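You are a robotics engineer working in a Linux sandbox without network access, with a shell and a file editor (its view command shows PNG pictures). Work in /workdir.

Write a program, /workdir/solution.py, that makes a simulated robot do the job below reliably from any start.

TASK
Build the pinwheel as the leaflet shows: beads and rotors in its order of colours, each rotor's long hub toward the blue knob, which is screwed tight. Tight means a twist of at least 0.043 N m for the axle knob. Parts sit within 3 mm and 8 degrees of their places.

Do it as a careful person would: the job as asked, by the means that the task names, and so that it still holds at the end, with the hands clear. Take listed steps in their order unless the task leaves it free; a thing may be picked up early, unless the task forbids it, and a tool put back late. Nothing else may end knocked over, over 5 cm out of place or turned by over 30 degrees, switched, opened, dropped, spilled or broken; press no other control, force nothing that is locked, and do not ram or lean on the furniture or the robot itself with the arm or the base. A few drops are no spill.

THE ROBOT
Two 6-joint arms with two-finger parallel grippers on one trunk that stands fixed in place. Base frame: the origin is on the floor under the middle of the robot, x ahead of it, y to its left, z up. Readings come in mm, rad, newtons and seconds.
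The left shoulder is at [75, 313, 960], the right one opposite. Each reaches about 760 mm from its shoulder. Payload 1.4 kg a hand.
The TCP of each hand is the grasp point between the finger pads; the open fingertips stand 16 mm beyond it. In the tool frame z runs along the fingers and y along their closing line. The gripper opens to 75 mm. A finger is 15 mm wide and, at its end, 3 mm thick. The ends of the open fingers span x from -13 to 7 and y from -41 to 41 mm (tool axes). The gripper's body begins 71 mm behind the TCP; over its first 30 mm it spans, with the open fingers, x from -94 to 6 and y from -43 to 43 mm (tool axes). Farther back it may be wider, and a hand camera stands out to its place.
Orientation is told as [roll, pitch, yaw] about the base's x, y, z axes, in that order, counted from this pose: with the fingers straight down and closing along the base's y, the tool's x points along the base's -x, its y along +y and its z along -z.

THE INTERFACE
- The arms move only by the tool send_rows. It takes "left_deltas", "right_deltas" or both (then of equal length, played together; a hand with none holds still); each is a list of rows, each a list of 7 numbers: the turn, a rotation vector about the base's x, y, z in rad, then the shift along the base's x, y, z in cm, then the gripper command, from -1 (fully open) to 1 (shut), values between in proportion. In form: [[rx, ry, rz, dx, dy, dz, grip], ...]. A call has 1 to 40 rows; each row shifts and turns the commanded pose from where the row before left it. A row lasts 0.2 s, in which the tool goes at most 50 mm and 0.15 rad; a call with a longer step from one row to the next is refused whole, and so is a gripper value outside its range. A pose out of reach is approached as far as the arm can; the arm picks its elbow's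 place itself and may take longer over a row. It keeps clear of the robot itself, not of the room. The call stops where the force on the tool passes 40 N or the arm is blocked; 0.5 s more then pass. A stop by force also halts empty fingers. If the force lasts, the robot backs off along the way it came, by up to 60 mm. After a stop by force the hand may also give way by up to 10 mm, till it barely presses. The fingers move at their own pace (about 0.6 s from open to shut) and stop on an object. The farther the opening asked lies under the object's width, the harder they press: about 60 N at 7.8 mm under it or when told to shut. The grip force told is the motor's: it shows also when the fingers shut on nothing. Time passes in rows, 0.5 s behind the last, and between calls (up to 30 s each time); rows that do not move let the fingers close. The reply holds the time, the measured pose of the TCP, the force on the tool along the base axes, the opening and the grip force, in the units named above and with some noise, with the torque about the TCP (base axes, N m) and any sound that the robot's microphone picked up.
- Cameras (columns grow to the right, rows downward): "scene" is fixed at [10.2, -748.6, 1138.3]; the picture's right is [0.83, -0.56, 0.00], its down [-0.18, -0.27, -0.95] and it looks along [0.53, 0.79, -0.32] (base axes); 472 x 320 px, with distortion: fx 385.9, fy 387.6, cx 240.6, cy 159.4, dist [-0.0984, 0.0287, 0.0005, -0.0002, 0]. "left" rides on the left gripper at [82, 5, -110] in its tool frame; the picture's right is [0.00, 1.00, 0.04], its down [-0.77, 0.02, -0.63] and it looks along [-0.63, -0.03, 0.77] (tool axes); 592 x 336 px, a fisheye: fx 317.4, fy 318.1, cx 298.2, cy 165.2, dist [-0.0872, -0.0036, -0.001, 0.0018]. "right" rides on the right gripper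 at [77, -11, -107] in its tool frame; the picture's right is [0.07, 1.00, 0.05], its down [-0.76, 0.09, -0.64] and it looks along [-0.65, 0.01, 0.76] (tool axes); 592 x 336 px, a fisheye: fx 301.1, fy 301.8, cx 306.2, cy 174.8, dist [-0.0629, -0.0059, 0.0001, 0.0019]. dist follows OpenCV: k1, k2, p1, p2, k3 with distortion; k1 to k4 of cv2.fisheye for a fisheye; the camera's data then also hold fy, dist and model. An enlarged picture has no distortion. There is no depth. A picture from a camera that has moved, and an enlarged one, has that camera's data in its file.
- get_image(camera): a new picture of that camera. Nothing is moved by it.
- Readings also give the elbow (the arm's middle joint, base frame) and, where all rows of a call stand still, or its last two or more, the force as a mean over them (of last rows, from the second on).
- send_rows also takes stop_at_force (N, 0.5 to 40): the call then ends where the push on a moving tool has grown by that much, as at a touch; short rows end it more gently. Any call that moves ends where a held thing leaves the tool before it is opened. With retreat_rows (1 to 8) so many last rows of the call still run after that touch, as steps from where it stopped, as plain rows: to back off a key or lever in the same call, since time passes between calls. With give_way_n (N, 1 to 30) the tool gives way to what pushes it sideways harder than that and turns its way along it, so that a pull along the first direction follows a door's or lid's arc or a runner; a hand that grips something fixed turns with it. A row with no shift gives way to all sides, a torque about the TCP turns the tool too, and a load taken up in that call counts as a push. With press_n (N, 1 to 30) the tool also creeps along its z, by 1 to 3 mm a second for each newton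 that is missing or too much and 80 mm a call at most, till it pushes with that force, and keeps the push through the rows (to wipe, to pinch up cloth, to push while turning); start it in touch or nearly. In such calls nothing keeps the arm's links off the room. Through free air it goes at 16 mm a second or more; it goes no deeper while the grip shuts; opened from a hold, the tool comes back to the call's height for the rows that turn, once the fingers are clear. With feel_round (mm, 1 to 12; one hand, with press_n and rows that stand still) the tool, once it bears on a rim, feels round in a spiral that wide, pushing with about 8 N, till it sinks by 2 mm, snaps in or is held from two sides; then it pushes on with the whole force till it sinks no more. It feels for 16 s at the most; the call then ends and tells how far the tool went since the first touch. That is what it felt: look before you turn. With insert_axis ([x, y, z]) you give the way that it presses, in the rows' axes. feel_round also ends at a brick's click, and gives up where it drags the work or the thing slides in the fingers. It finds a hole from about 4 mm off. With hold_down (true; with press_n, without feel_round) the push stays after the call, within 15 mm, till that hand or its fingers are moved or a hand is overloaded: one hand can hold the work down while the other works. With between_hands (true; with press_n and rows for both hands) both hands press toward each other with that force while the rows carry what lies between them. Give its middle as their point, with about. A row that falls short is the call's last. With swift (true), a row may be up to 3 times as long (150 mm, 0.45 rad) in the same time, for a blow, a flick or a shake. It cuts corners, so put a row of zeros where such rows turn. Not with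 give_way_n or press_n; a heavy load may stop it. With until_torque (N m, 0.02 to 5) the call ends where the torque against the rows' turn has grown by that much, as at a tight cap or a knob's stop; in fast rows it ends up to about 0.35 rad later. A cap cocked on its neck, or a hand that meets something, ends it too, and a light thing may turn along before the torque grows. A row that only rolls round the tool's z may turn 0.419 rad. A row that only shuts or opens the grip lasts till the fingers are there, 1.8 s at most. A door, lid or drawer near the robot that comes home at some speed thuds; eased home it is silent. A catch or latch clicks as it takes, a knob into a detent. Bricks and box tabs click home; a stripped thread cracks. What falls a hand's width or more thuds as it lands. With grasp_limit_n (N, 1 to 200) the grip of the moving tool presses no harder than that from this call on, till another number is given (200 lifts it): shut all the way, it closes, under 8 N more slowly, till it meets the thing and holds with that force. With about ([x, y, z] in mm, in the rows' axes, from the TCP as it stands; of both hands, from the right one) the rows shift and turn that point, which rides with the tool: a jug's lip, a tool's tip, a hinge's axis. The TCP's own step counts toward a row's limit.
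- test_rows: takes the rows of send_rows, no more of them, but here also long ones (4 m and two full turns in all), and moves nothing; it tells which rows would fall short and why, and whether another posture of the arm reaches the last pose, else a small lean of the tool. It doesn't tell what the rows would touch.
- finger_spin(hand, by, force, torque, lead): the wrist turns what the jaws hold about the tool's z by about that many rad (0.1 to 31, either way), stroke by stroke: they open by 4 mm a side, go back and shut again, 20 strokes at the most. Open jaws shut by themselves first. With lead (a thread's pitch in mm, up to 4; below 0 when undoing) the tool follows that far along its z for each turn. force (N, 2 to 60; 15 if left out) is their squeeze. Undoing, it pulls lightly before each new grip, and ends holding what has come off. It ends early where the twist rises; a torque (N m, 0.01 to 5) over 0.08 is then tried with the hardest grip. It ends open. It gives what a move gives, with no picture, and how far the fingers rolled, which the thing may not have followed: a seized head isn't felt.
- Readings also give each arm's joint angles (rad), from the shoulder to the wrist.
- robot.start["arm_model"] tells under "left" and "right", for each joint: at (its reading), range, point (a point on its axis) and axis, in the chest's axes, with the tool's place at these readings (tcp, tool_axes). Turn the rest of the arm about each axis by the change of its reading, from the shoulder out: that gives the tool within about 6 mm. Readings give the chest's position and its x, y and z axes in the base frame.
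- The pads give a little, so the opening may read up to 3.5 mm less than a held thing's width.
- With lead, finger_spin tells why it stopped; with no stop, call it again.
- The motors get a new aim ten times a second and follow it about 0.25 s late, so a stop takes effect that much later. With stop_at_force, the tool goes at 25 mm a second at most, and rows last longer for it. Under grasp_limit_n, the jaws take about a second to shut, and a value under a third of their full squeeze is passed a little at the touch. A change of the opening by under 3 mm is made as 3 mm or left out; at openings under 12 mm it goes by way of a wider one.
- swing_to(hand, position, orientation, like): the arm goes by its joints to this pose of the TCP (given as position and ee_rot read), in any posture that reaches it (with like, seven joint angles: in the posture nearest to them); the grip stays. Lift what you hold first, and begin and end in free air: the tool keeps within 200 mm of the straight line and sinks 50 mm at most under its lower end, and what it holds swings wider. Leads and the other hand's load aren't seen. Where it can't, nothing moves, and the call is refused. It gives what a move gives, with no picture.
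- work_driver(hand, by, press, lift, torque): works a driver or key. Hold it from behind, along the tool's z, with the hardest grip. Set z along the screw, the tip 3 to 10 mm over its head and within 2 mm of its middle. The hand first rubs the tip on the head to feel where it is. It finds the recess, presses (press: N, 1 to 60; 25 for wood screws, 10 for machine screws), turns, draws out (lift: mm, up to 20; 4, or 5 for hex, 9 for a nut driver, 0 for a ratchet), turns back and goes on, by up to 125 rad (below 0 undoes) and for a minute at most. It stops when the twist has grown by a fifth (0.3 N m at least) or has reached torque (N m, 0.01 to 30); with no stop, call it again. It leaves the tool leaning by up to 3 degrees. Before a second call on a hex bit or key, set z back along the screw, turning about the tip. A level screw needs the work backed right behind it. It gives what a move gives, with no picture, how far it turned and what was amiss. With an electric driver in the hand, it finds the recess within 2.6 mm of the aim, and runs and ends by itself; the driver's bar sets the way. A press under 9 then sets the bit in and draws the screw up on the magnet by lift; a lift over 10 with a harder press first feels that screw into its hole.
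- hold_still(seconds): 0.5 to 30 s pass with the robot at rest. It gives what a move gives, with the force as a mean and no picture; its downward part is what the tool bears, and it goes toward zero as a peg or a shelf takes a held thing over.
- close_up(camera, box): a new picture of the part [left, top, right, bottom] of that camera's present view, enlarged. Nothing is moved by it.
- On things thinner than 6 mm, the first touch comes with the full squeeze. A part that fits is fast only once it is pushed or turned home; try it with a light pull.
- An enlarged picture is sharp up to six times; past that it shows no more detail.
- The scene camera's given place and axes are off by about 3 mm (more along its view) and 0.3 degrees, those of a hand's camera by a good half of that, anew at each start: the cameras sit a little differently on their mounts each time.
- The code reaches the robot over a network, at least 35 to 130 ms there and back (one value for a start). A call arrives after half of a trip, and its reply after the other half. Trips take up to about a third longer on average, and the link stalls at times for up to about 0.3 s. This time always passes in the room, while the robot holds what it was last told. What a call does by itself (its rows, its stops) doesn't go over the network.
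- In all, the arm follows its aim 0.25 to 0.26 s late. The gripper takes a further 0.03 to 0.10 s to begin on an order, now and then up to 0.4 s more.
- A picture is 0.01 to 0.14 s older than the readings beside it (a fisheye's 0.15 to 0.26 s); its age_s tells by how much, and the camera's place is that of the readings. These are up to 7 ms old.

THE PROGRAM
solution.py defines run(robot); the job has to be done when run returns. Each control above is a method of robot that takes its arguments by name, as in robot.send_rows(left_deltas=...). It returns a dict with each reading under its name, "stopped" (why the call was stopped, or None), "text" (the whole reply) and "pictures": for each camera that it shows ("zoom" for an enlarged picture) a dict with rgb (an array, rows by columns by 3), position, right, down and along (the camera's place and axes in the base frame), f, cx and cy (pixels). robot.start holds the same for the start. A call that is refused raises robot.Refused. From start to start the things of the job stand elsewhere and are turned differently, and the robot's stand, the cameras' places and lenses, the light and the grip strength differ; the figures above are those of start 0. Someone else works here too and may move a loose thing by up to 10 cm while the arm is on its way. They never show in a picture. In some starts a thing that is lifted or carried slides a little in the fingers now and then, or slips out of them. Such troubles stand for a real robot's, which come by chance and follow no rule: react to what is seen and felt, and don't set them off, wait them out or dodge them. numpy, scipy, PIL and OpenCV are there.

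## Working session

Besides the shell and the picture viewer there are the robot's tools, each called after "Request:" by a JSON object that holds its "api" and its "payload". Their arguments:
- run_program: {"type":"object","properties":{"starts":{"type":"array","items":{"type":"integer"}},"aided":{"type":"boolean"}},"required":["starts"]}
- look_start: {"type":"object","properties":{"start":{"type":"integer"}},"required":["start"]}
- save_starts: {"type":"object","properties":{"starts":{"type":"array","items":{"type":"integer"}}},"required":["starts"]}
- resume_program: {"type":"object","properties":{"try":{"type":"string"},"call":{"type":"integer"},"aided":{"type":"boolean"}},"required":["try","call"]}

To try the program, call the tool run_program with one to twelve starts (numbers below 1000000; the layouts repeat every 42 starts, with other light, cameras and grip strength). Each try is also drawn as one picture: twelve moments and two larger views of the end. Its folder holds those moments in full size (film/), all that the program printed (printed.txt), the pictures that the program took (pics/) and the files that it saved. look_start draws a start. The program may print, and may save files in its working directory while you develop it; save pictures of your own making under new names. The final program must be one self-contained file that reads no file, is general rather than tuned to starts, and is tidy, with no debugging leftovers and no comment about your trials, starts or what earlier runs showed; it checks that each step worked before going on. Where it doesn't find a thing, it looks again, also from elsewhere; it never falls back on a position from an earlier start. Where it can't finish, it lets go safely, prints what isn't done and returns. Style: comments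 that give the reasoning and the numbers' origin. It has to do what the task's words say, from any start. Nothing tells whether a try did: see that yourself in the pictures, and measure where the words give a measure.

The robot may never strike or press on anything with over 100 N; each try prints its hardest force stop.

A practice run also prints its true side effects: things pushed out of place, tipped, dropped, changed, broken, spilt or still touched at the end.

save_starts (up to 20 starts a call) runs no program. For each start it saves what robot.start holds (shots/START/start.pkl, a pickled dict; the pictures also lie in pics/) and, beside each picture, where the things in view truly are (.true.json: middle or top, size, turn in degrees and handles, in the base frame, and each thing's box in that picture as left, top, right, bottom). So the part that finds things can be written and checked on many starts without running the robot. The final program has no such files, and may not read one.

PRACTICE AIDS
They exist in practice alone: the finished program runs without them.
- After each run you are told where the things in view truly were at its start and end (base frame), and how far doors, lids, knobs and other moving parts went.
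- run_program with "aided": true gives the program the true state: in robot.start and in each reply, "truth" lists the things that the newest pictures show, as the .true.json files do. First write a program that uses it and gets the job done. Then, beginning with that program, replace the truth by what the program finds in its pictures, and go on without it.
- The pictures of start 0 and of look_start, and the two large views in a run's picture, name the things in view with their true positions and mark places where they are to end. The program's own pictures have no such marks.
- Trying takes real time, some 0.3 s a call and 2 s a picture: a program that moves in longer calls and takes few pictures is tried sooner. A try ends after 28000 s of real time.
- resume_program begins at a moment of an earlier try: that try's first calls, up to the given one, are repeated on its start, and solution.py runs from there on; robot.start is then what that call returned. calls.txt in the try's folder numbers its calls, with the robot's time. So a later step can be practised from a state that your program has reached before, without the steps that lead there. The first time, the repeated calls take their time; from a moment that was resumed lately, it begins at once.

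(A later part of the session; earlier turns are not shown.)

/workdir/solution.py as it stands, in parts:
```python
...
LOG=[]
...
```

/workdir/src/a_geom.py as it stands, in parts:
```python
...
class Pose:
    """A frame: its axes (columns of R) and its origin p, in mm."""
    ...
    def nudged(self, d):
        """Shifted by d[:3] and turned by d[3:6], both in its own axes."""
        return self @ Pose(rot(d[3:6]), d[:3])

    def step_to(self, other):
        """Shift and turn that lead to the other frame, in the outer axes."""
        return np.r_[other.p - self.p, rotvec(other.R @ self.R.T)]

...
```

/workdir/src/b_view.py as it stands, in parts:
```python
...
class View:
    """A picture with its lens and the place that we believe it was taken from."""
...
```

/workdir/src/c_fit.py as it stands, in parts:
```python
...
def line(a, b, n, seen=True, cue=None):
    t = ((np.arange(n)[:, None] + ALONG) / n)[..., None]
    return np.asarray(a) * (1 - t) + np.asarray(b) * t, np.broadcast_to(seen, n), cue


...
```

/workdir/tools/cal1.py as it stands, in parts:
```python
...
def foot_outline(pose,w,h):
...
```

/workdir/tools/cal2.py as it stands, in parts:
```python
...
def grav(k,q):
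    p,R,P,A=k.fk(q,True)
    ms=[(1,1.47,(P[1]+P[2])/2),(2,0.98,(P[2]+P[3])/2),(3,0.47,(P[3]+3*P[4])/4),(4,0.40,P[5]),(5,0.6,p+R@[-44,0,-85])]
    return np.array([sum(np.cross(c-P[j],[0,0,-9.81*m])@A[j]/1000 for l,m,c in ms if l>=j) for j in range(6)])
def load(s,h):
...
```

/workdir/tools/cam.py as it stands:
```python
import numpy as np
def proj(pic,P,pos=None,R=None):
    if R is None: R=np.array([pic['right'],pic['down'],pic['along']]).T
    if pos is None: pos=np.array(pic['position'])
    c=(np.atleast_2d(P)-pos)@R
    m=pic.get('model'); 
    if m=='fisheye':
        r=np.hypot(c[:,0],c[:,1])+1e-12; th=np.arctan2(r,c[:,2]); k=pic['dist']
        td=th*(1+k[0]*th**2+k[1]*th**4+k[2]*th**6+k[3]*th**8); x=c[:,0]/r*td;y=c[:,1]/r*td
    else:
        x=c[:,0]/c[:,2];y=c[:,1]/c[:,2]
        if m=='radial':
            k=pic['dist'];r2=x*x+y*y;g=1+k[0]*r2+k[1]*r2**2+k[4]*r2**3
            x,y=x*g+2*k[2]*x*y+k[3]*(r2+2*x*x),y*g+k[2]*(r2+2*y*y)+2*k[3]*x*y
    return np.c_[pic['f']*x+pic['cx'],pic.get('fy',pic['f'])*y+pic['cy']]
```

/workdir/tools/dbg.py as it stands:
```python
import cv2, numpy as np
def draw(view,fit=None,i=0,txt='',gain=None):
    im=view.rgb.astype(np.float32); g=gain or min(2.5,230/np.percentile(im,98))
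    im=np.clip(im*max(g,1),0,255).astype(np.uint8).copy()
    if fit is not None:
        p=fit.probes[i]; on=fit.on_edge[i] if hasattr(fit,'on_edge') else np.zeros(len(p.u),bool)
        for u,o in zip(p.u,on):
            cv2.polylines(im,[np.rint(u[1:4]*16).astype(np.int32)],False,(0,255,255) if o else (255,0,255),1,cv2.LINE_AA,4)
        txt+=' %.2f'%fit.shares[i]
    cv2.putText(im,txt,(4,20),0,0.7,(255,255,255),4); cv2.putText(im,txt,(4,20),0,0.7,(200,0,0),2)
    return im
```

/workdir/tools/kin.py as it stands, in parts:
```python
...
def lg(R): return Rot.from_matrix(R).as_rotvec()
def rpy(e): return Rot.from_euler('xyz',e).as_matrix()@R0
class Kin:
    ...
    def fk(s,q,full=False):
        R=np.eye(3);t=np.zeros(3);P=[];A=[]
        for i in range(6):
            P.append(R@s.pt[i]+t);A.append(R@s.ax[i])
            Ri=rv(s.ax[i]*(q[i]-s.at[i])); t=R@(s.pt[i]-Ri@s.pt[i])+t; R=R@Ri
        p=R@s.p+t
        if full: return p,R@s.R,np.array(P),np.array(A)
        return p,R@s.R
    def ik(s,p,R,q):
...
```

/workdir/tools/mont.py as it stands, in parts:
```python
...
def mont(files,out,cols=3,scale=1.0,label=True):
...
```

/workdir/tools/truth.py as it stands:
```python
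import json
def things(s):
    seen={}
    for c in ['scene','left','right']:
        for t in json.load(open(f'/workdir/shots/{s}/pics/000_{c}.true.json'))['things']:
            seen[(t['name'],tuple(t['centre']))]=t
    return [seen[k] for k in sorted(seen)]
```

```bash
cd /workdir; cat > tools/cal5.py <<'EOF'
exec(open('/workdir/tools/cal2.py').read().split("if __name__")[0])
exec(open('/workdir/tools/cal1.py').read().split("for s in sys.argv")[0])
h='left'; st,k,M,F,O,D=load('6',h); O=O[:-2]; B=Pose(p=k.pt[0]); comp=np.array([0,.55,1.1,4.5,14,0]); 
def true(x,q,g,dq=0):
    p,R=k.fk(q+(np.r_[0,x[12:17]]+comp*g-np.array([2.6,1,0,.7,1.3,1])*np.tanh(dq/0.006))/1e3)
    return B.nudged(np.r_[x[:3],x[3:6]/1e3])@B.inv()@Pose(R,p)
def seen(x,S): return F@Pose(S.R,S.p*(1+x[17]/100)).inv()@M.nudged(np.r_[x[6:9],x[9:12]/1e3]).inv()
def res(x): return np.r_[np.ravel([true(x,o['q'],o['g'],o['dq']).step_to(seen(x,o['seen']))*[1,1,1,200,200,200] for o in O]),x[6:9]/4,x[9:12]/10]
x=least_squares(res,np.zeros(18),loss='soft_l1',f_scale=.5,x_scale='jac').x; print(x)
st,L=pickle.load(open('/workdir/runs/007_start6/log.pkl','rb')); i=0
for n,kw,r in L:
    if n=='send_rows': last=r
    if n!='close_up' or kw['camera']!=h: continue
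    v=View(r['pictures']['zoom']); T=v.told@M.inv(); q,_=k.ik(T.p,T.R,np.array(last[h+'_joint angles'])[[0,1,3,4,5,6]])
    Tm=true(x,q,grav(k,q)); v.pose=Tm@M.nudged(np.r_[x[6:9],x[9:12]/1e3])
    f=Fit(foot_outline(F,53,24.8),[6,6,4,.01,.01,.01,0,0],[v]); S=v.pose.inv()@F.nudged(f.x); Ts=seen(x,S); d=Tm.step_to(Ts); i+=1
    if i==27: p0=(Ts.p,T.p,np.array(last[h+'_position']))
    if i<27 or i>71: print(last['time_s'],round(f.share,2),(q/DEG).round(),T.p.round(),d[:3].round(1),(d[3:]/DEG).round(1))
    else: print('true',Ts.p-p0[0],'pic',(T.p-p0[1]).round(1),'read',np.array(last[h+'_position'])-p0[2])
EOF
python3 tools/cal5.py | sed 's/\. / /g; s/  */ /g; s/\[ /[/g'
```

```text
[12.85 10.67 -0.22 2.58 -15.66 4.53 -0.75 -1.57 0.21 -1.87 0.13 0.57 17.63 -9.38 66.05 -45.47 116.05 0.53]
27.0 0.99 [28 53 47 67 62 15.] [451 -7 913.] [-0.8 -0.6 0.5] [0.1 -0.1 -0.1]
29.2 0.93 [23 59 40 64 62 10.] [507 20 898.] [-3.1 -2 0.3] [0.1 0.1 -0.1]
32.6 0.98 [17 66 40 59 40 35.] [517 12 896.] [-7.2 -7.1 1.2] [-0 -0.1 -0.5]
35.0 0.97 [25 66 35 58 49 49.] [502 -53 905.] [-5.5 -3.5 -0.4] [-0 0.2 -0.1]
38.2 0.98 [31 67 24 70 73 49.] [497 -54 904.] [-8 -4.3 -2.6] [0.1 0.4 -0.1]
41.0 0.96 [34 69 20 72 75 68.] [487 -85 900.] [-8 -4.2 -0.8] [-0 0.1 -0.1]
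45.2 1.0 [43 59 31 68 90 31.] [444 -90 918.] [1.2 0.9 -0.4] [0 0.1 0.2]
49.8 1.0 [54 56 33 69 110 -15.] [420 -90 942.] [1.2 0.1 -0.5] [-0 0.2 0.1]
52.3 0.97 [60 57 43 66 121 -6.] [389 -89 901.] [1.1 0 0.1] [-0 0.1 -0 ]
55.1 1.0 [60 55 51 62 124 12.] [377 -88 880.] [1 0.5 -0.9] [0.1 0.2 -0 ]
61.1 0.94 [56 53 42 69 112 -52.] [427 -74 945.] [-0.8 -1.8 0.7] [-0 0 -0.1]
65.2 0.88 [56 50 50 62 116 -89.] [456 -81 954.] [-1.2 -2 -0.6] [-0 0.1 -0.2]
68.2 1.0 [49 62 27 64 103 -73.] [505 -93 935.] [0.1 -2.6 1.3] [-0.1 -0.1 -0.2]
70.8 0.97 [40 60 23 67 88 -77.] [543 -53 970.] [-1 -0.1 -0.8] [0.1 0.1 -0 ]
74.0 0.94 [32 59 30 79 64 -56.] [473 -12 924.] [-4.1 -2.5 -0.5] [0 0 -0.3]
75.8 0.92 [31 57 33 75 63 -51.] [481 -5 926.] [-2.8 -1.7 -1.1] [0.1 0.1 -0.3]
78.0 0.61 [24 58 41 66 54 -57.] [520 25 888.] [-4.4 -5.1 3.2] [1.4 -0.1 0.4]
80.4 0.76 [20 55 49 70 42 -64.] [489 39 895.] [-3.2 -4.2 1.7] [1 -0.1 0.4]
82.9 0.77 [19 49 63 59 43 -71.] [494 54 883.] [-2.6 -3.4 1.9] [0.7 0.1 0.3]
94.5 1.0 [30 47 62 56 75 62.] [455 -23 896.] [1 1.5 -0.3] [0.1 0 0.1]
96.7 0.88 [40 49 59 54 80 53.] [419 -82 892.] [0.2 -0 0.9] [0 0 0.]
98.5 0.97 [39 46 60 48 82 52.] [440 -85 908.] [-0.9 -1.3 -0.2] [0 0.1 -0.1]
103.1 0.95 [24 50 62 49 48 97.] [492 -44 938.] [-0.8 -0.9 1 ] [0.1 -0.1 -0.2]
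106.1 0.97 [25 48 74 27 52 98.] [504 -60 910.] [1.3 1 -0.7] [-0 0.1 0.1]
109.5 0.98 [17 62 46 48 33 73.] [532 -18 943.] [-5 -4.5 0.3] [0 0.1 -0.2]
119.3 0.98 [64 47 73 34 131 -25.] [391 -96 889.] [0.5 0.3 -0.5] [-0.1 0.1 0 ]
true [0 0 0.] pic [0 0 0.] read [0 0 0.]
true [0.08 -0 -0.01] pic [0 0 0.] read [0 0 0.]
true [0.01 -0.01 -0 ] pic [0 0 0.] read [0 0 0.]
true [0.25 -0.39 0.26] pic [0.3 0 0.1] read [0.3 0 0.2]
true [0.14 -0.19 0.53] pic [0.3 0.2 0 ] read [0.4 0.3 0 ]
true [0.19 -0.43 0.26] pic [0.3 0.2 0 ] read [0.4 0.3 0 ]
true [0.23 -0.44 0.24] pic [0.3 0.2 0 ] read [0.4 0.3 0 ]
true [0.23 -0.45 0.22] pic [0.3 0.2 0 ] read [0.4 0.3 0 ]
true [0.45 -0.26 1.15] pic [1 0.3 0.9] read [0.9 0.7 0.6]
true [1.05 -0.54 2.46] pic [1.5 0.4 1.5] read [1.3 0.3 1.6]
true [1.83 -0.71 3.25] pic [2.1 0.3 2.2] read [2.2 0.5 2.4]
true [1.77 -0.71 3.27] pic [2.1 0.3 2.2] read [2.2 0.5 2.4]
true [1.81 -0.7 3.31] pic [2.1 0.3 2.2] read [2.2 0.5 2.4]
true [2.56 -0.44 3.72] pic [2.9 0.5 2.6] read [3.1 0.8 2.5]
true [2.59 -0.43 3.72] pic [2.9 0.5 2.6] read [3.1 0.8 2.5]
true [3.55 -0.56 3.63] pic [3.6 1 2.7] read [3.8 0.8 2.7]
true [3.38 -0.41 3.63] pic [3.5 0.9 2.7] read [3.5 0.6 2.7]
true [3.43 -0.45 3.6 ] pic [3.6 1.2 2.8] read [3.6 0.8 2.7]
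true [3.51 -0.34 3.57] pic [3.6 1.2 2.8] read [3.7 1 2.7]
true [3.69 0.05 3.67] pic [3.9 1.6 2.8] read [3.8 1.5 2.8]
true [2.8 0.87 2.06] pic [2.8 2.3 1.5] read [3 2.3 1.8]
true [2.42 1.59 1.31] pic [2.8 2.8 0.8] read [2.5 3 0.7]
true [2.35 1.65 1.21] pic [2.8 2.8 0.8] read [2.5 3 0.6]
true [1.56 2.67 -0.25] pic [1.8 3.8 -0.9] read [1.8 3.7 -0.6]
true [1.56 2.59 -0.59] pic [1.8 3.8 -0.9] read [1.8 3.8 -0.6]
true [1.54 2.59 -0.6 ] pic [1.8 3.8 -0.9] read [1.8 3.8 -0.6]
true [1.77 3.13 -0.49] pic [2.2 4.3 -1.2] read [2.1 4.2 -0.8]
true [1.79 3.13 -0.51] pic [2.2 4.3 -1.2] read [2.4 4.4 -1 ]
true [1.13 4.11 -2.01] pic [1.7 5.5 -2.1] read [1.6 5.5 -2.2]
true [1.12 4.1 -1.96] pic [1.7 5.5 -2.1] read [1.6 5.5 -2.2]
true [1.13 4.1 -2.01] pic [1.7 5.5 -2.1] read [1.6 5.5 -2.2]
true [1.14 4.1 -2 ] pic [1.7 5.5 -2.1] read [1.6 5.5 -2.2]
true [0.95 4.83 -2.59] pic [1.5 6.1 -2.7] read [1.6 6.2 -2.8]
true [0.91 4.92 -2.5 ] pic [1.4 6 -2.9] read [1.6 6.1 -3.1]
true [-0.39 5.67 -4.39] pic [0.3 6.5 -4.6] read [0.2 6.6 -4.6]
true [-0.42 5.73 -4.3 ] pic [0.2 6.5 -4.9] read [0.2 6.6 -4.8]
true [-0.5 5.7 -4.26] pic [0.2 6.5 -4.9] read [0.2 6.6 -4.8]
true [-0.16 5.59 -4.77] pic [0.4 6.6 -5.3] read [0.4 6.5 -5.3]
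true [-0.14 5.57 -4.76] pic [0.4 6.6 -5.3] read [0.5 6.4 -5.2]
true [0.08 5.41 -4.76] pic [0.6 6.5 -5.3] read [0.7 6.3 -5.3]
true [0.06 5.41 -4.77] pic [0.6 6.5 -5.3] read [0.7 6.3 -5.3]
true [0.07 5.41 -4.79] pic [0.6 6.5 -5.3] read [0.7 6.3 -5.3]
true [0.05 5.4 -4.76] pic [0.6 6.5 -5.3] read [0.7 6.3 -5.3]
true [0.03 5.39 -4.75] pic [0.6 6.5 -5.3] read [0.7 6.3 -5.3]
true [0.08 5.4 -4.79] pic [0.6 6.5 -5.3] read [0.7 6.3 -5.3]
174.9 0.88 [18 65 48 56 36 27.] [493 9 870.] [-4.2 -4.5 0.3] [-0.1 -0.3 -0.5]
177.7 0.97 [17 73 26 70 36 47.] [512 -3 910.] [-11.9 -8.6 -0.8] [-0.1 0.4 -0.2]
179.4 0.98 [17 74 24 72 36 47.] [512 -3 910.] [-13 -9.3 -0.9] [-0.1 0.4 -0.3]
182.4 0.88 [17 66 49 55 35 29.] [491 10 866.] [-4.6 -3.7 -1.5] [0 0.4 -0.2]
187.4 0.93 [32 41 66 43 85 -10.] [503 14 917.] [1.1 0.9 -0.5] [-0 0.1 0.2]
```

```bash
cd /workdir; cat tools/kin.py tools/cam.py > solution.py; cat >> solution.py <<'EOF'
import pickle,time
def run(robot):
    st=robot.start
    K={h:Kin(st,h) for h in('left','right')}
    Q={h:K[h].at.copy() for h in K}; LOG=[]
    def go(qs,tag,n=None):
        n=n or max(int(np.ceil(np.abs(qs[h]-Q[h]).max()/0.05)) for h in K)
        kw={}
        for h in K:
            P=[K[h].fk(Q[h]+(qs[h]-Q[h])*t) for t in np.linspace(0,1,n+1)]
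            kw[h+'_deltas']=[[*lg(b[1]@a[1].T),*((b[0]-a[0])/10),-1] for a,b in zip(P,P[1:])]; Q[h]=qs[h].copy()
        r=robot.send_rows(**kw); LOG.append((tag,dict(Q),{a:b for a,b in r.items() if a!='text'}))
    go({'left':np.radians([10,30,85,35,90,0.]),'right':np.radians([-10,20,110,-25,70,60.])},-1)
    for j in range(5):
        d=np.eye(6)[j]*(0.001 if j<3 else 0.0025)
        for sg in [1]*20+[-1]*22+[1]*14: go({h:Q[h]+sg*d for h in K},j,1)
    pickle.dump((st['arm_model'],st['chest axes'],st['chest position'],LOG),open('log.pkl','wb'))
EOF
```

```text
(no output)
```

Request:
{"api": "run_program", "payload": {"starts": [0]}}

```text
start 0: the program ran to its end; ended at 225 s after 281 calls; force stops 0; side effects: none; picture: runs/008_start0/film.png
truly, at the start (base frame, mm): pinwheel foot middle [577.0, -6.0, 760.0], turned -73.0 degrees; square stick middle [519.0, 154.0, 761.0], turned 106.0 degrees; axle block middle [531.0, 223.0, 763.0], turned -85.0 degrees; pinwheel rotor middle [562.0, -191.0, 763.0], turned 127.0 degrees; large bead middle [682.0, 378.0, 759.0], turned 26.0 degrees; pinwheel rotor middle [450.0, -319.0, 763.0], turned 27.0 degrees; large bead middle [543.0, 331.0, 764.0], turned 100.0 degrees; pinwheel rotor middle [414.0, -187.0, 763.0], turned 144.0 degrees; large bead middle [535.0, 425.0, 759.0], turned -146.0 degrees; axle spacer middle [489.0, 265.0, 754.0], turned 93.0 degrees; axle spacer middle [415.0, 263.0, 754.0], turned 145.0 degrees; axle knob middle [570.0, -360.0, 757.0], turned -179.0 degrees; rotor tray middle [518.0, -262.0, 752.0], turned -84.0 degrees
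truly, at the end (base frame, mm): pinwheel foot middle [577.0, -6.0, 760.0], turned -73.0 degrees; square stick middle [519.0, 154.0, 761.0], turned 106.0 degrees; axle block middle [531.0, 223.0, 763.0], turned -85.0 degrees; pinwheel rotor middle [562.0, -191.0, 763.0], turned 127.0 degrees; large bead middle [682.0, 378.0, 759.0], turned 26.0 degrees; pinwheel rotor middle [450.0, -319.0, 763.0], turned 27.0 degrees; large bead middle [543.0, 331.0, 764.0], turned 100.0 degrees; pinwheel rotor middle [414.0, -187.0, 763.0], turned 144.0 degrees; large bead middle [535.0, 425.0, 759.0], turned -146.0 degrees; axle spacer middle [415.0, 263.0, 754.0], turned 145.0 degrees; axle knob middle [570.0, -360.0, 757.0], turned -179.0 degrees; stick parts tray middle [523.0, 246.0, 754.0], turned -85.0 degrees; rotor tray middle [518.0, -262.0, 752.0], turned -84.0 degrees; pinwheel leaflet middle [844.0, 119.0, 877.0], turned -92.0 degrees; white t-shirt middle [815.0, -523.0, 776.0], its own corners (two of the hem, then the upper outer ends) [[736.0, -529.0, 746.0], [808.0, -519.0, 746.0], [866.0, -620.0, 746.0], [759.0, -447.0, 746.0]], the middle of its top edge [899.0, -544.0, 749.0], 20% lying open
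```

```bash
cd /workdir; python3 - <<'EOF'
import sys,pickle; sys.path.insert(0,'/workdir/tools')
from kin import *
m,a,c,L=pickle.load(open('runs/008_start0/log.pkl','rb')); st={'arm_model':m,'chest axes':a,'chest position':c}
for h in('left','right'):
    k=Kin(st,h); E=[]
    for tag,Q,r in L:
        q=Q[h]; p,R,P,A=k.fk(q,True); J=np.vstack([np.cross(A,p-P).T/0.2,A.T/0.0006,np.eye(6)/0.0006])
        e=np.r_[(r[h+'_position']-p)/0.2,lg(rpy(r[h+'_ee_rot'])@R.T)/0.0006,(np.array(r[h+'_joint angles'])[[0,1,3,4,5,6]]-q)/0.0006]
        E.append(np.linalg.lstsq(J,e,rcond=None)[0]*1000)
    E=np.array(E); T=np.array([l[0] for l in L])
    for j in range(5):
        print(h,j,' '.join('%.0f'%v for v in E[T==j,j]),'| others ptp',np.ptp(E[T==j],axis=0).round(1))
EOF
```

```text
left 0 -0 -2 -3 -1 -2 -1 -2 -3 -2 -1 -1 -1 0 -1 -1 2 2 1 0 0 1 2 1 1 1 1 2 2 1 2 -0 -1 0 -1 -0 -1 -1 1 1 1 1 0 -1 -1 -2 -1 -1 -1 -2 -2 -1 -2 -3 -2 -2 -3 | others ptp [ 5.5  5.9 12.4  7.   2.9  6.2]
left 1 -1 -2 -3 -4 -5 -5 -4 -5 -5 -6 -8 -8 -9 -8 -10 -8 -7 -7 -9 -9 -9 -8 -7 -7 -6 -5 -1 -1 -1 -1 1 2 3 3 3 5 5 6 7 1 2 3 2 1 0 -1 -1 -2 -3 -1 -2 -3 -4 -5 -6 -7 | others ptp [ 4.4 17.1 17.3  5.4  1.   1.6]
left 2 3 2 1 7 5 4 5 4 7 6 5 5 4 8 3 2 2 8 7 10 11 12 13 6 4 5 6 3 6 2 3 5 5 6 4 5 0 3 4 5 5 6 -1 -2 2 1 0 -1 7 6 3 2 1 5 8 9 | others ptp [ 4.6  4.4 14.8  2.   1.1  1.5]
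left 3 -3 -5 -8 -10 -13 -13 -15 -17 -19 -6 -5 -7 -10 -12 -13 -16 -18 -21 -10 -10 -7 -4 -2 0 2 3 4 7 10 6 6 8 11 11 14 10 3 5 8 10 10 12 10 7 5 -2 -4 -7 -10 -13 -13 -15 -17 -19 -14 -13 | others ptp [ 3.3  3.3 16.7 34.4  2.7  1.1]
left 4 -6 -8 -10 -13 -4 -5 -8 -11 -7 -8 -10 -9 -11 -14 -13 -16 -7 -9 -11 -14 -11 -9 -4 -2 -1 1 4 5 8 10 13 15 7 9 9 12 10 13 9 7 8 10 7 5 2 -0 -3 -3 -6 -9 -7 -9 -5 -6 -8 -12 | others ptp [ 6.8  5.2 19.2 11.3 31.   1.9]
right 0 -1 1 -1 -1 2 1 3 2 1 1 -0 -3 -4 -3 -4 -4 -4 -3 -2 -3 -2 -1 -3 -2 -1 -1 -0 0 -1 -0 0 -1 -1 -0 -3 -2 -1 -2 -2 -0 -1 0 -0 0 -1 -0 -1 -1 -1 -1 -1 -1 1 -1 -2 -3 | others ptp [7.8 3.  8.4 2.7 5.1 7.9]
right 1 0 -1 -1 -2 -3 -4 -3 -5 -2 -3 -2 -1 -1 -2 -1 -2 -3 -4 -1 -2 -1 0 1 2 3 3 5 4 5 6 5 6 7 6 7 5 6 7 2 4 5 2 1 0 0 -0 -1 -2 -3 -4 -2 -3 -3 -1 -2 2 | others ptp [ 3.6 12.  12.2  1.7  1.4  2. ]
right 2 -3 -4 -3 -11 -14 -15 -12 -12 -7 -8 -4 -3 -4 -4 -7 -7 -8 -9 -10 -11 -10 -9 -8 -7 -6 -5 -10 -7 -6 -5 -5 -7 -9 -4 -3 -3 -3 -4 -4 -3 -2 -5 -6 -7 -3 -4 -5 -6 -5 -4 -5 -6 -7 -8 -9 -10 | others ptp [ 5.5  2.1 12.5  7.2  4.2  1.8]
right 3 3 1 -2 -5 -7 4 4 1 -1 -4 -7 4 0 -2 -4 -7 2 2 -0 -4 -2 1 4 5 8 10 13 15 17 17 17 20 14 15 17 19 19 21 20 22 20 22 18 8 5 4 2 -2 -4 -7 -9 -11 -14 -1 -1 -4 | others ptp [ 3.7  2.1 11.1 36.3  2.7  1.7]
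right 4 -4 -7 -10 -7 -8 -12 -10 -12 -14 -13 -16 -15 -17 -6 -8 -10 -8 -10 -9 -10 -8 -3 -1 2 5 3 5 8 6 5 7 9 -2 -0 3 5 6 8 8 7 8 -1 -4 -7 -10 -9 -11 -14 -14 -14 -16 -16 -18 -15 -15 -15 | others ptp [ 5.9  4.  11.3 12.2 27.1  1.9]
```

```bash
cd /workdir; cat > tools/plot.py <<'EOF'
import numpy as np, cv2
def plot(panels,out,W=1500,H=150):
    ims=[]
    for name,series in panels:
        im=np.full((H,W,3),255,np.uint8); A=np.concatenate([np.ravel(s) for s in series]); lo,hi=A.min(),A.max()+1e-9
        y=lambda v:H-6-(v-lo)/(hi-lo)*(H-12)
        if lo<0<hi: cv2.line(im,(0,int(y(0))),(W,int(y(0))),(200,200,200))
        for s,c in zip(series,[(0,0,220),(0,150,0),(220,0,0),(0,0,0),(200,0,200),(0,160,200)]):
            cv2.polylines(im,[np.c_[np.linspace(0,W-1,len(s)),y(np.array(s))].astype(np.int32)],False,c,1,cv2.LINE_AA)
        cv2.putText(im,f'{name} [{lo:.1f},{hi:.1f}]',(3,14),0,.5,(0,0,0)); im[-1]=0; ims.append(im)
    cv2.imwrite(out,np.vstack(ims))
EOF
python3 - <<'EOF'
import sys,pickle; sys.path.insert(0,'/workdir/tools')
from kin import *; from plot import plot
m,a,c,L=pickle.load(open('runs/008_start0/log.pkl','rb')); st={'arm_model':m,'chest axes':a,'chest position':c}
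PP=[]
for h in('left','right'):
    k=Kin(st,h); E=[];C=[]
    for tag,Q,r in L:
        q=Q[h]; p,R,P,A=k.fk(q,True); J=np.vstack([np.cross(A,p-P).T/0.2,A.T/0.0006,np.eye(6)/0.0006])
        e=np.r_[(r[h+'_position']-p)/0.2,lg(rpy(r[h+'_ee_rot'])@R.T)/0.0006,(np.array(r[h+'_joint angles'])[[0,1,3,4,5,6]]-q)/0.0006]
        E.append(np.linalg.lstsq(J,e,rcond=None)[0]*1000); C.append(r[h+'_position']-p)
    E=np.array(E); PP+=[(h+' J1 r J2 g J3 b',E.T[:3]),('J456',E.T[3:]),('xyz',np.array(C).T)]
plot(PP,'v/a.png')
EOF
```

```text
(no output)
```

View /workdir/v/a.png

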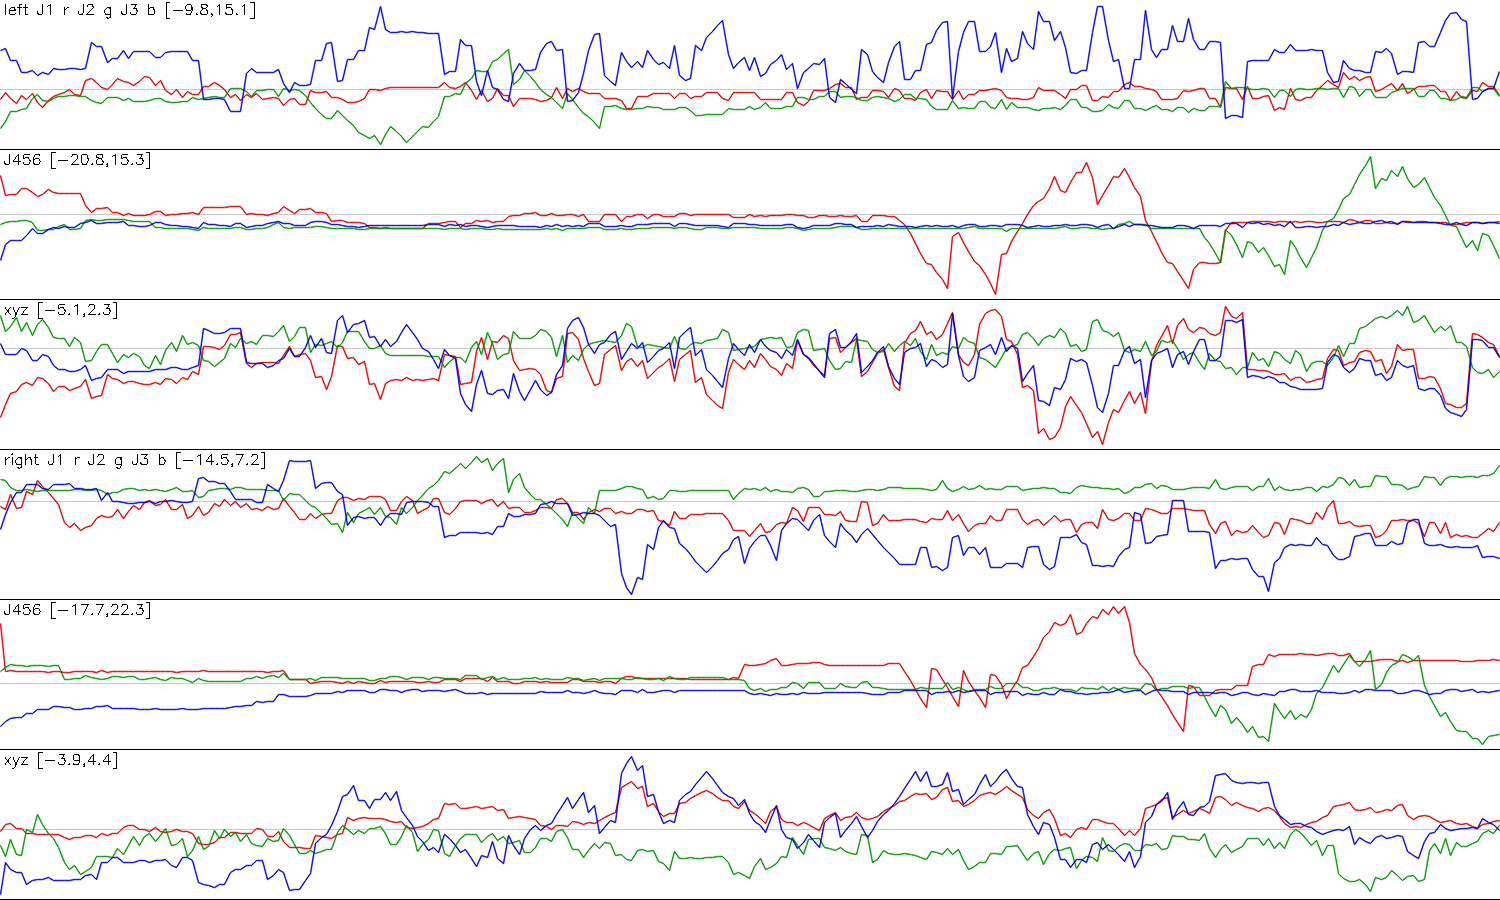

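```bash
cd /workdir
python3 - <<'EOF'
import sys; sys.path.insert(0,'/workdir/tools')
from truth import things
import numpy as np
A=[]
for s in range(20):
    T=things(s); g=lambda n:[t['size'] for t in T if t['name']==n]
    r=sorted(g('pinwheel rotor'))
    A.append([g('pinwheel foot')[0][0],g('pinwheel foot')[0][2],*g('square stick')[0][1:],*g('axle block')[0],r[0][0],r[1][0],r[2][0],r[0][2],*g('large bead')[0][1:],*g('axle spacer')[0][1:],*g('axle knob')[0][1:]])
A=np.array(A); big=[0,3,6,7,8,9]; s=A[:,big].sum(1); s/=s.mean()
np.set_printoptions(precision=2,suppress=True,linewidth=200)
print(s); print((A/s[:,None]).mean(0)); print((A/s[:,None]).std(0))
print([ (t['size'],t['foot_top_z']) for s in range(20) for t in things(s) if 'leaflet' in t['name']])
print([ (t['size'],t['tilt'],t['foot_top_z']) for s in range(20) for t in things(s) if 'rotor' in t['name'] and t['tilt']>0])
print([ t['foot_top_z'][0] for s in range(20) for t in things(s) if 'foot' in t['name']])
# platform overlay
import pickle,cv2
from cam import proj; from mont import mont
ims=[]
for s in(1,16,10,2):
    p=pickle.load(open(f'/workdir/shots/{s}/start.pkl','rb'))['pictures']['scene']; im=cv2.resize(np.clip(p['rgb']*1.6,0,255).astype(np.uint8),None,fx=1.6,fy=1.6)
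    def ln(a,b): cv2.polylines(im,[(proj(p,np.linspace(a,b,20))*1.6).astype(np.int32)],False,(255,0,0),1)
    c=[[140,-400,893],[140,400,893],[-140,400,893],[-140,-400,893]]
    for i in range(4): ln(c[i],c[(i+1)%4])
    ln([140,-400,893],[140,-400,833]); ln([-60,0,893],[-60,0,1400]); ln([60,-300,893],[60,-300,960])
    ims.append(im)
mont(ims,'/workdir/v/a.png',2,1)
EOF
```

```text
[1.01 1.02 1.   0.98 0.99 0.98 1.   0.98 1.03 1.03 1.03 1.01 0.99 0.98 1.02 1.02 0.99 0.98 0.96 1.  ]
[106.    30.85  11.6  183.25  25.15  28.95 127.7   76.35 104.95 133.5   25.15  32.8   28.95  15.4    8.85  25.15  13.4 ]
[0.24 0.32 0.33 0.23 0.3  0.32 0.28 0.26 0.24 0.28 0.3  0.31 0.32 0.26 0.3  0.3  0.28]
[([420.0, 193.0, 265.0], [742.0, 1007.0]), ([420.0, 193.0, 265.0], [742.0, 1008.0]), ([420.0, 193.0, 265.0], [747.0, 1012.0]), ([420.0, 193.0, 265.0], [737.0, 1003.0]), ([420.0, 193.0, 265.0], [737.0, 1003.0]), ([420.0, 193.0, 265.0], [733.0, 998.0]), ([420.0, 193.0, 265.0], [733.0, 998.0]), ([420.0, 193.0, 265.0], [730.0, 996.0]), ([420.0, 193.0, 265.0], [736.0, 1001.0])]
[([108.0, 100.0, 26.0], 2, [744.0, 773.0]), ([78.0, 72.0, 26.0], 2, [750.0, 779.0]), ([77.0, 71.0, 25.0], 7, [738.0, 775.0]), ([103.0, 95.0, 25.0], 2, [738.0, 767.0]), ([76.0, 70.0, 25.0], 6, [748.0, 782.0])]
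[745.0, 742.0, 736.0, 747.0, 744.0, 736.0, 732.0, 741.0, 742.0, 740.0, 747.0, 737.0, 737.0, 733.0, 733.0, 730.0, 736.0, 735.0, 738.0, 747.0]
```

View /workdir/v/a.png

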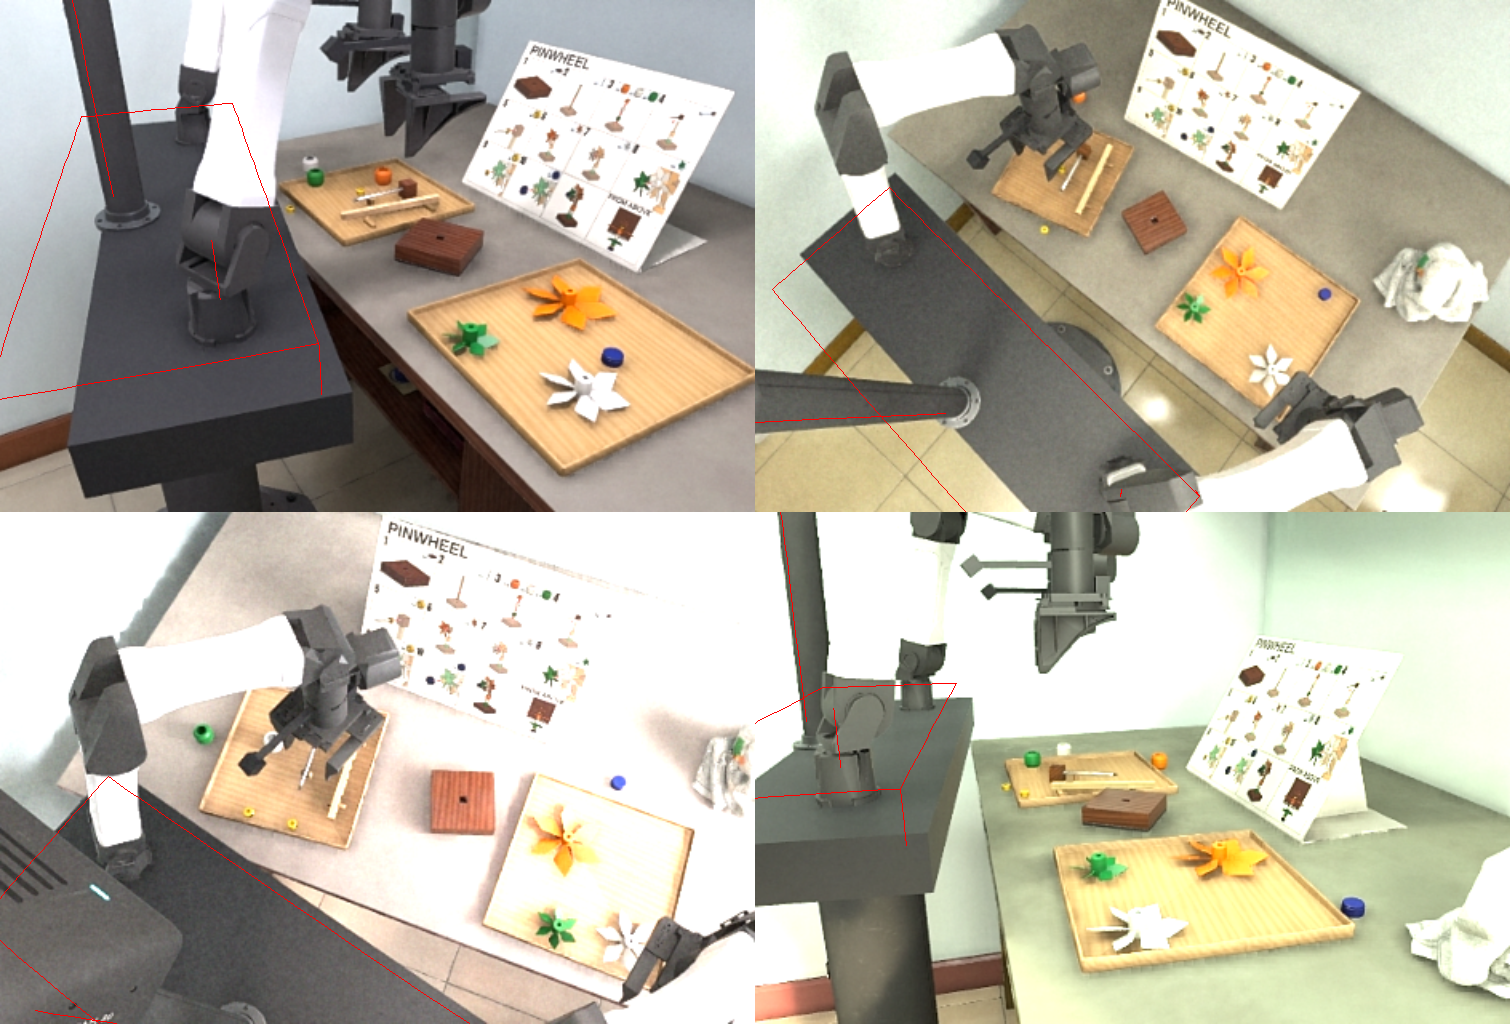

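```bash
cd /workdir && ls -R src tools dev 2>/dev/null; cat src/a_geom.py src/b_view.py
```

```text
src:
a_geom.py
b_view.py
c_fit.py

tools:
cal1.py
cal2.py
cal3.py
cal4.py
cal5.py
cam.py
dbg.py
kin.py
mont.py
plot.py
truth.py
import itertools

import cv2
import numpy as np
from scipy import ndimage
from scipy.optimize import least_squares
from scipy.spatial.transform import Rotation

X, Y, Z = np.eye(3)
DEG = np.pi / 180
FINGERS_DOWN = np.diag([-1.0, 1.0, -1.0])   # the tool's axes at roll = pitch = yaw = 0


# ---------------------------------------------------------------- geometry

def unit(v):
    return v / np.linalg.norm(v, axis=-1, keepdims=True)


def rot(vector):
    return cv2.Rodrigues(np.asarray(vector, float))[0]


def rotvec(matrix):
    return Rotation.from_matrix(matrix).as_rotvec()


def turn_onto(a, b):
    """The smallest turn that takes direction a into direction b."""
    axis = np.cross(unit(a), unit(b))
    return rot(axis / (np.linalg.norm(axis) + 1e-12) * angle_between(a, b))


def angle_between(a, b):
    return np.arctan2(np.linalg.norm(np.cross(a, b)), np.dot(a, b))


def heading(v):
    return np.arctan2(v[1], v[0])


def wrap(angle, period=2 * np.pi):
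    return (angle + period / 2) % period - period / 2


class Pose:
    """A frame: its axes (columns of R) and its origin p, in mm."""

    def __init__(self, R=np.eye(3), p=(0, 0, 0)):
        self.R, self.p = np.array(R, float), np.array(p, float)

    def __matmul__(self, other):
        return Pose(self.R @ other.R, self.R @ other.p + self.p)

    def __call__(self, points):
        return np.asarray(points, float) @ self.R.T + self.p

    x = property(lambda self: self.R[:, 0])
    y = property(lambda self: self.R[:, 1])
    z = property(lambda self: self.R[:, 2])

    def inv(self):
        return Pose(self.R.T, -self.R.T @ self.p)

    def shifted(self, by):
        return Pose(self.R, self.p + by)

    def nudged(self, d):
        """Shifted by d[:3] and turned by d[3:6], both in its own axes."""
        return self @ Pose(rot(d[3:6]), d[:3])

    def step_to(self, other):
        """Shift and turn that lead to the other frame, in the outer axes."""
        return np.r_[other.p - self.p, rotvec(other.R @ self.R.T)]

    def stepped(self, d):
        return Pose(rot(d[3:]) @ self.R, self.p + d[:3])


# ---------------------------------------------------------------- pictures

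class View:
    """A picture with its lens and the place that we believe it was taken from."""

    def __init__(self, picture):
        self.rgb = picture["rgb"]
        self.image = self.rgb.astype(np.float32)
        self.size = np.array(self.rgb.shape[1::-1])
        self.f = np.array([picture["f"], picture.get("fy", picture["f"])])
        self.centre = np.array([picture["cx"], picture["cy"]])
        self.lens, self.dist = picture.get("model"), picture.get("dist")
        axes = np.array([picture["right"], picture["down"], picture["along"]]).T
        self.told = Pose(Rotation.from_matrix(axes).as_matrix(), picture["position"])
        self.pose = self.told

    def bend(self, c):
        """Points in the camera's axes to distorted, normalised picture coordinates."""
        k = self.dist
        if self.lens == "fisheye":
            r = np.hypot(c[..., 0], c[..., 1]) + 1e-9
            t = np.arctan2(r, c[..., 2])
            s = np.minimum(t, 1.4) ** 2     # the polynomial means nothing beyond the lens's rim
            return c[..., :2] * (t * (1 + s * (k[0] + s * (k[1] + s * (k[2] + s * k[3])))) / r)[..., None]
        u = c[..., :2] / np.maximum(c[..., 2:], 1e-3)
        if self.lens == "radial":           # the tangential terms stay under 0.3 px
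            s = np.minimum((u ** 2).sum(-1, keepdims=True), 1.0)
            u = u * (1 + s * (k[0] + s * (k[1] + s * k[4])))
        return u

    def project(self, points, pose=None):
        return self.bend((pose or self.pose).inv()(points)) * self.f + self.centre

    def rays(self, pixels):
        want = (np.asarray(pixels, float) - self.centre) / self.f
        r = np.linalg.norm(want, axis=-1, keepdims=True) + 1e-9
        t = np.linspace(0, 1.4, 400)
        t = np.interp(r, self.bend(np.c_[np.sin(t), 0 * t, np.cos(t)])[:, 0], t)
        return np.concatenate([want / r * np.sin(t), np.cos(t)], -1) @ self.pose.R.T

    def on_plane(self, pixels, point, normal=Z):
        d = self.rays(pixels)
        return self.pose.p + d * ((point - self.pose.p) @ normal / (d @ normal))[..., None]

    def inside(self, pixels, margin=0):
        return ((pixels >= margin) & (pixels <= self.size - 1 - margin)).all(-1)

    def sample(self, pixels, image=None):
        image = self.image if image is None else image
        flat = pixels.reshape(-1, pixels.shape[-2], 2).astype(np.float32)
        out = cv2.remap(image, flat, None, cv2.INTER_LINEAR, borderMode=cv2.BORDER_REPLICATE)
        return out.reshape(pixels.shape[:-1] + image.shape[2:])
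```

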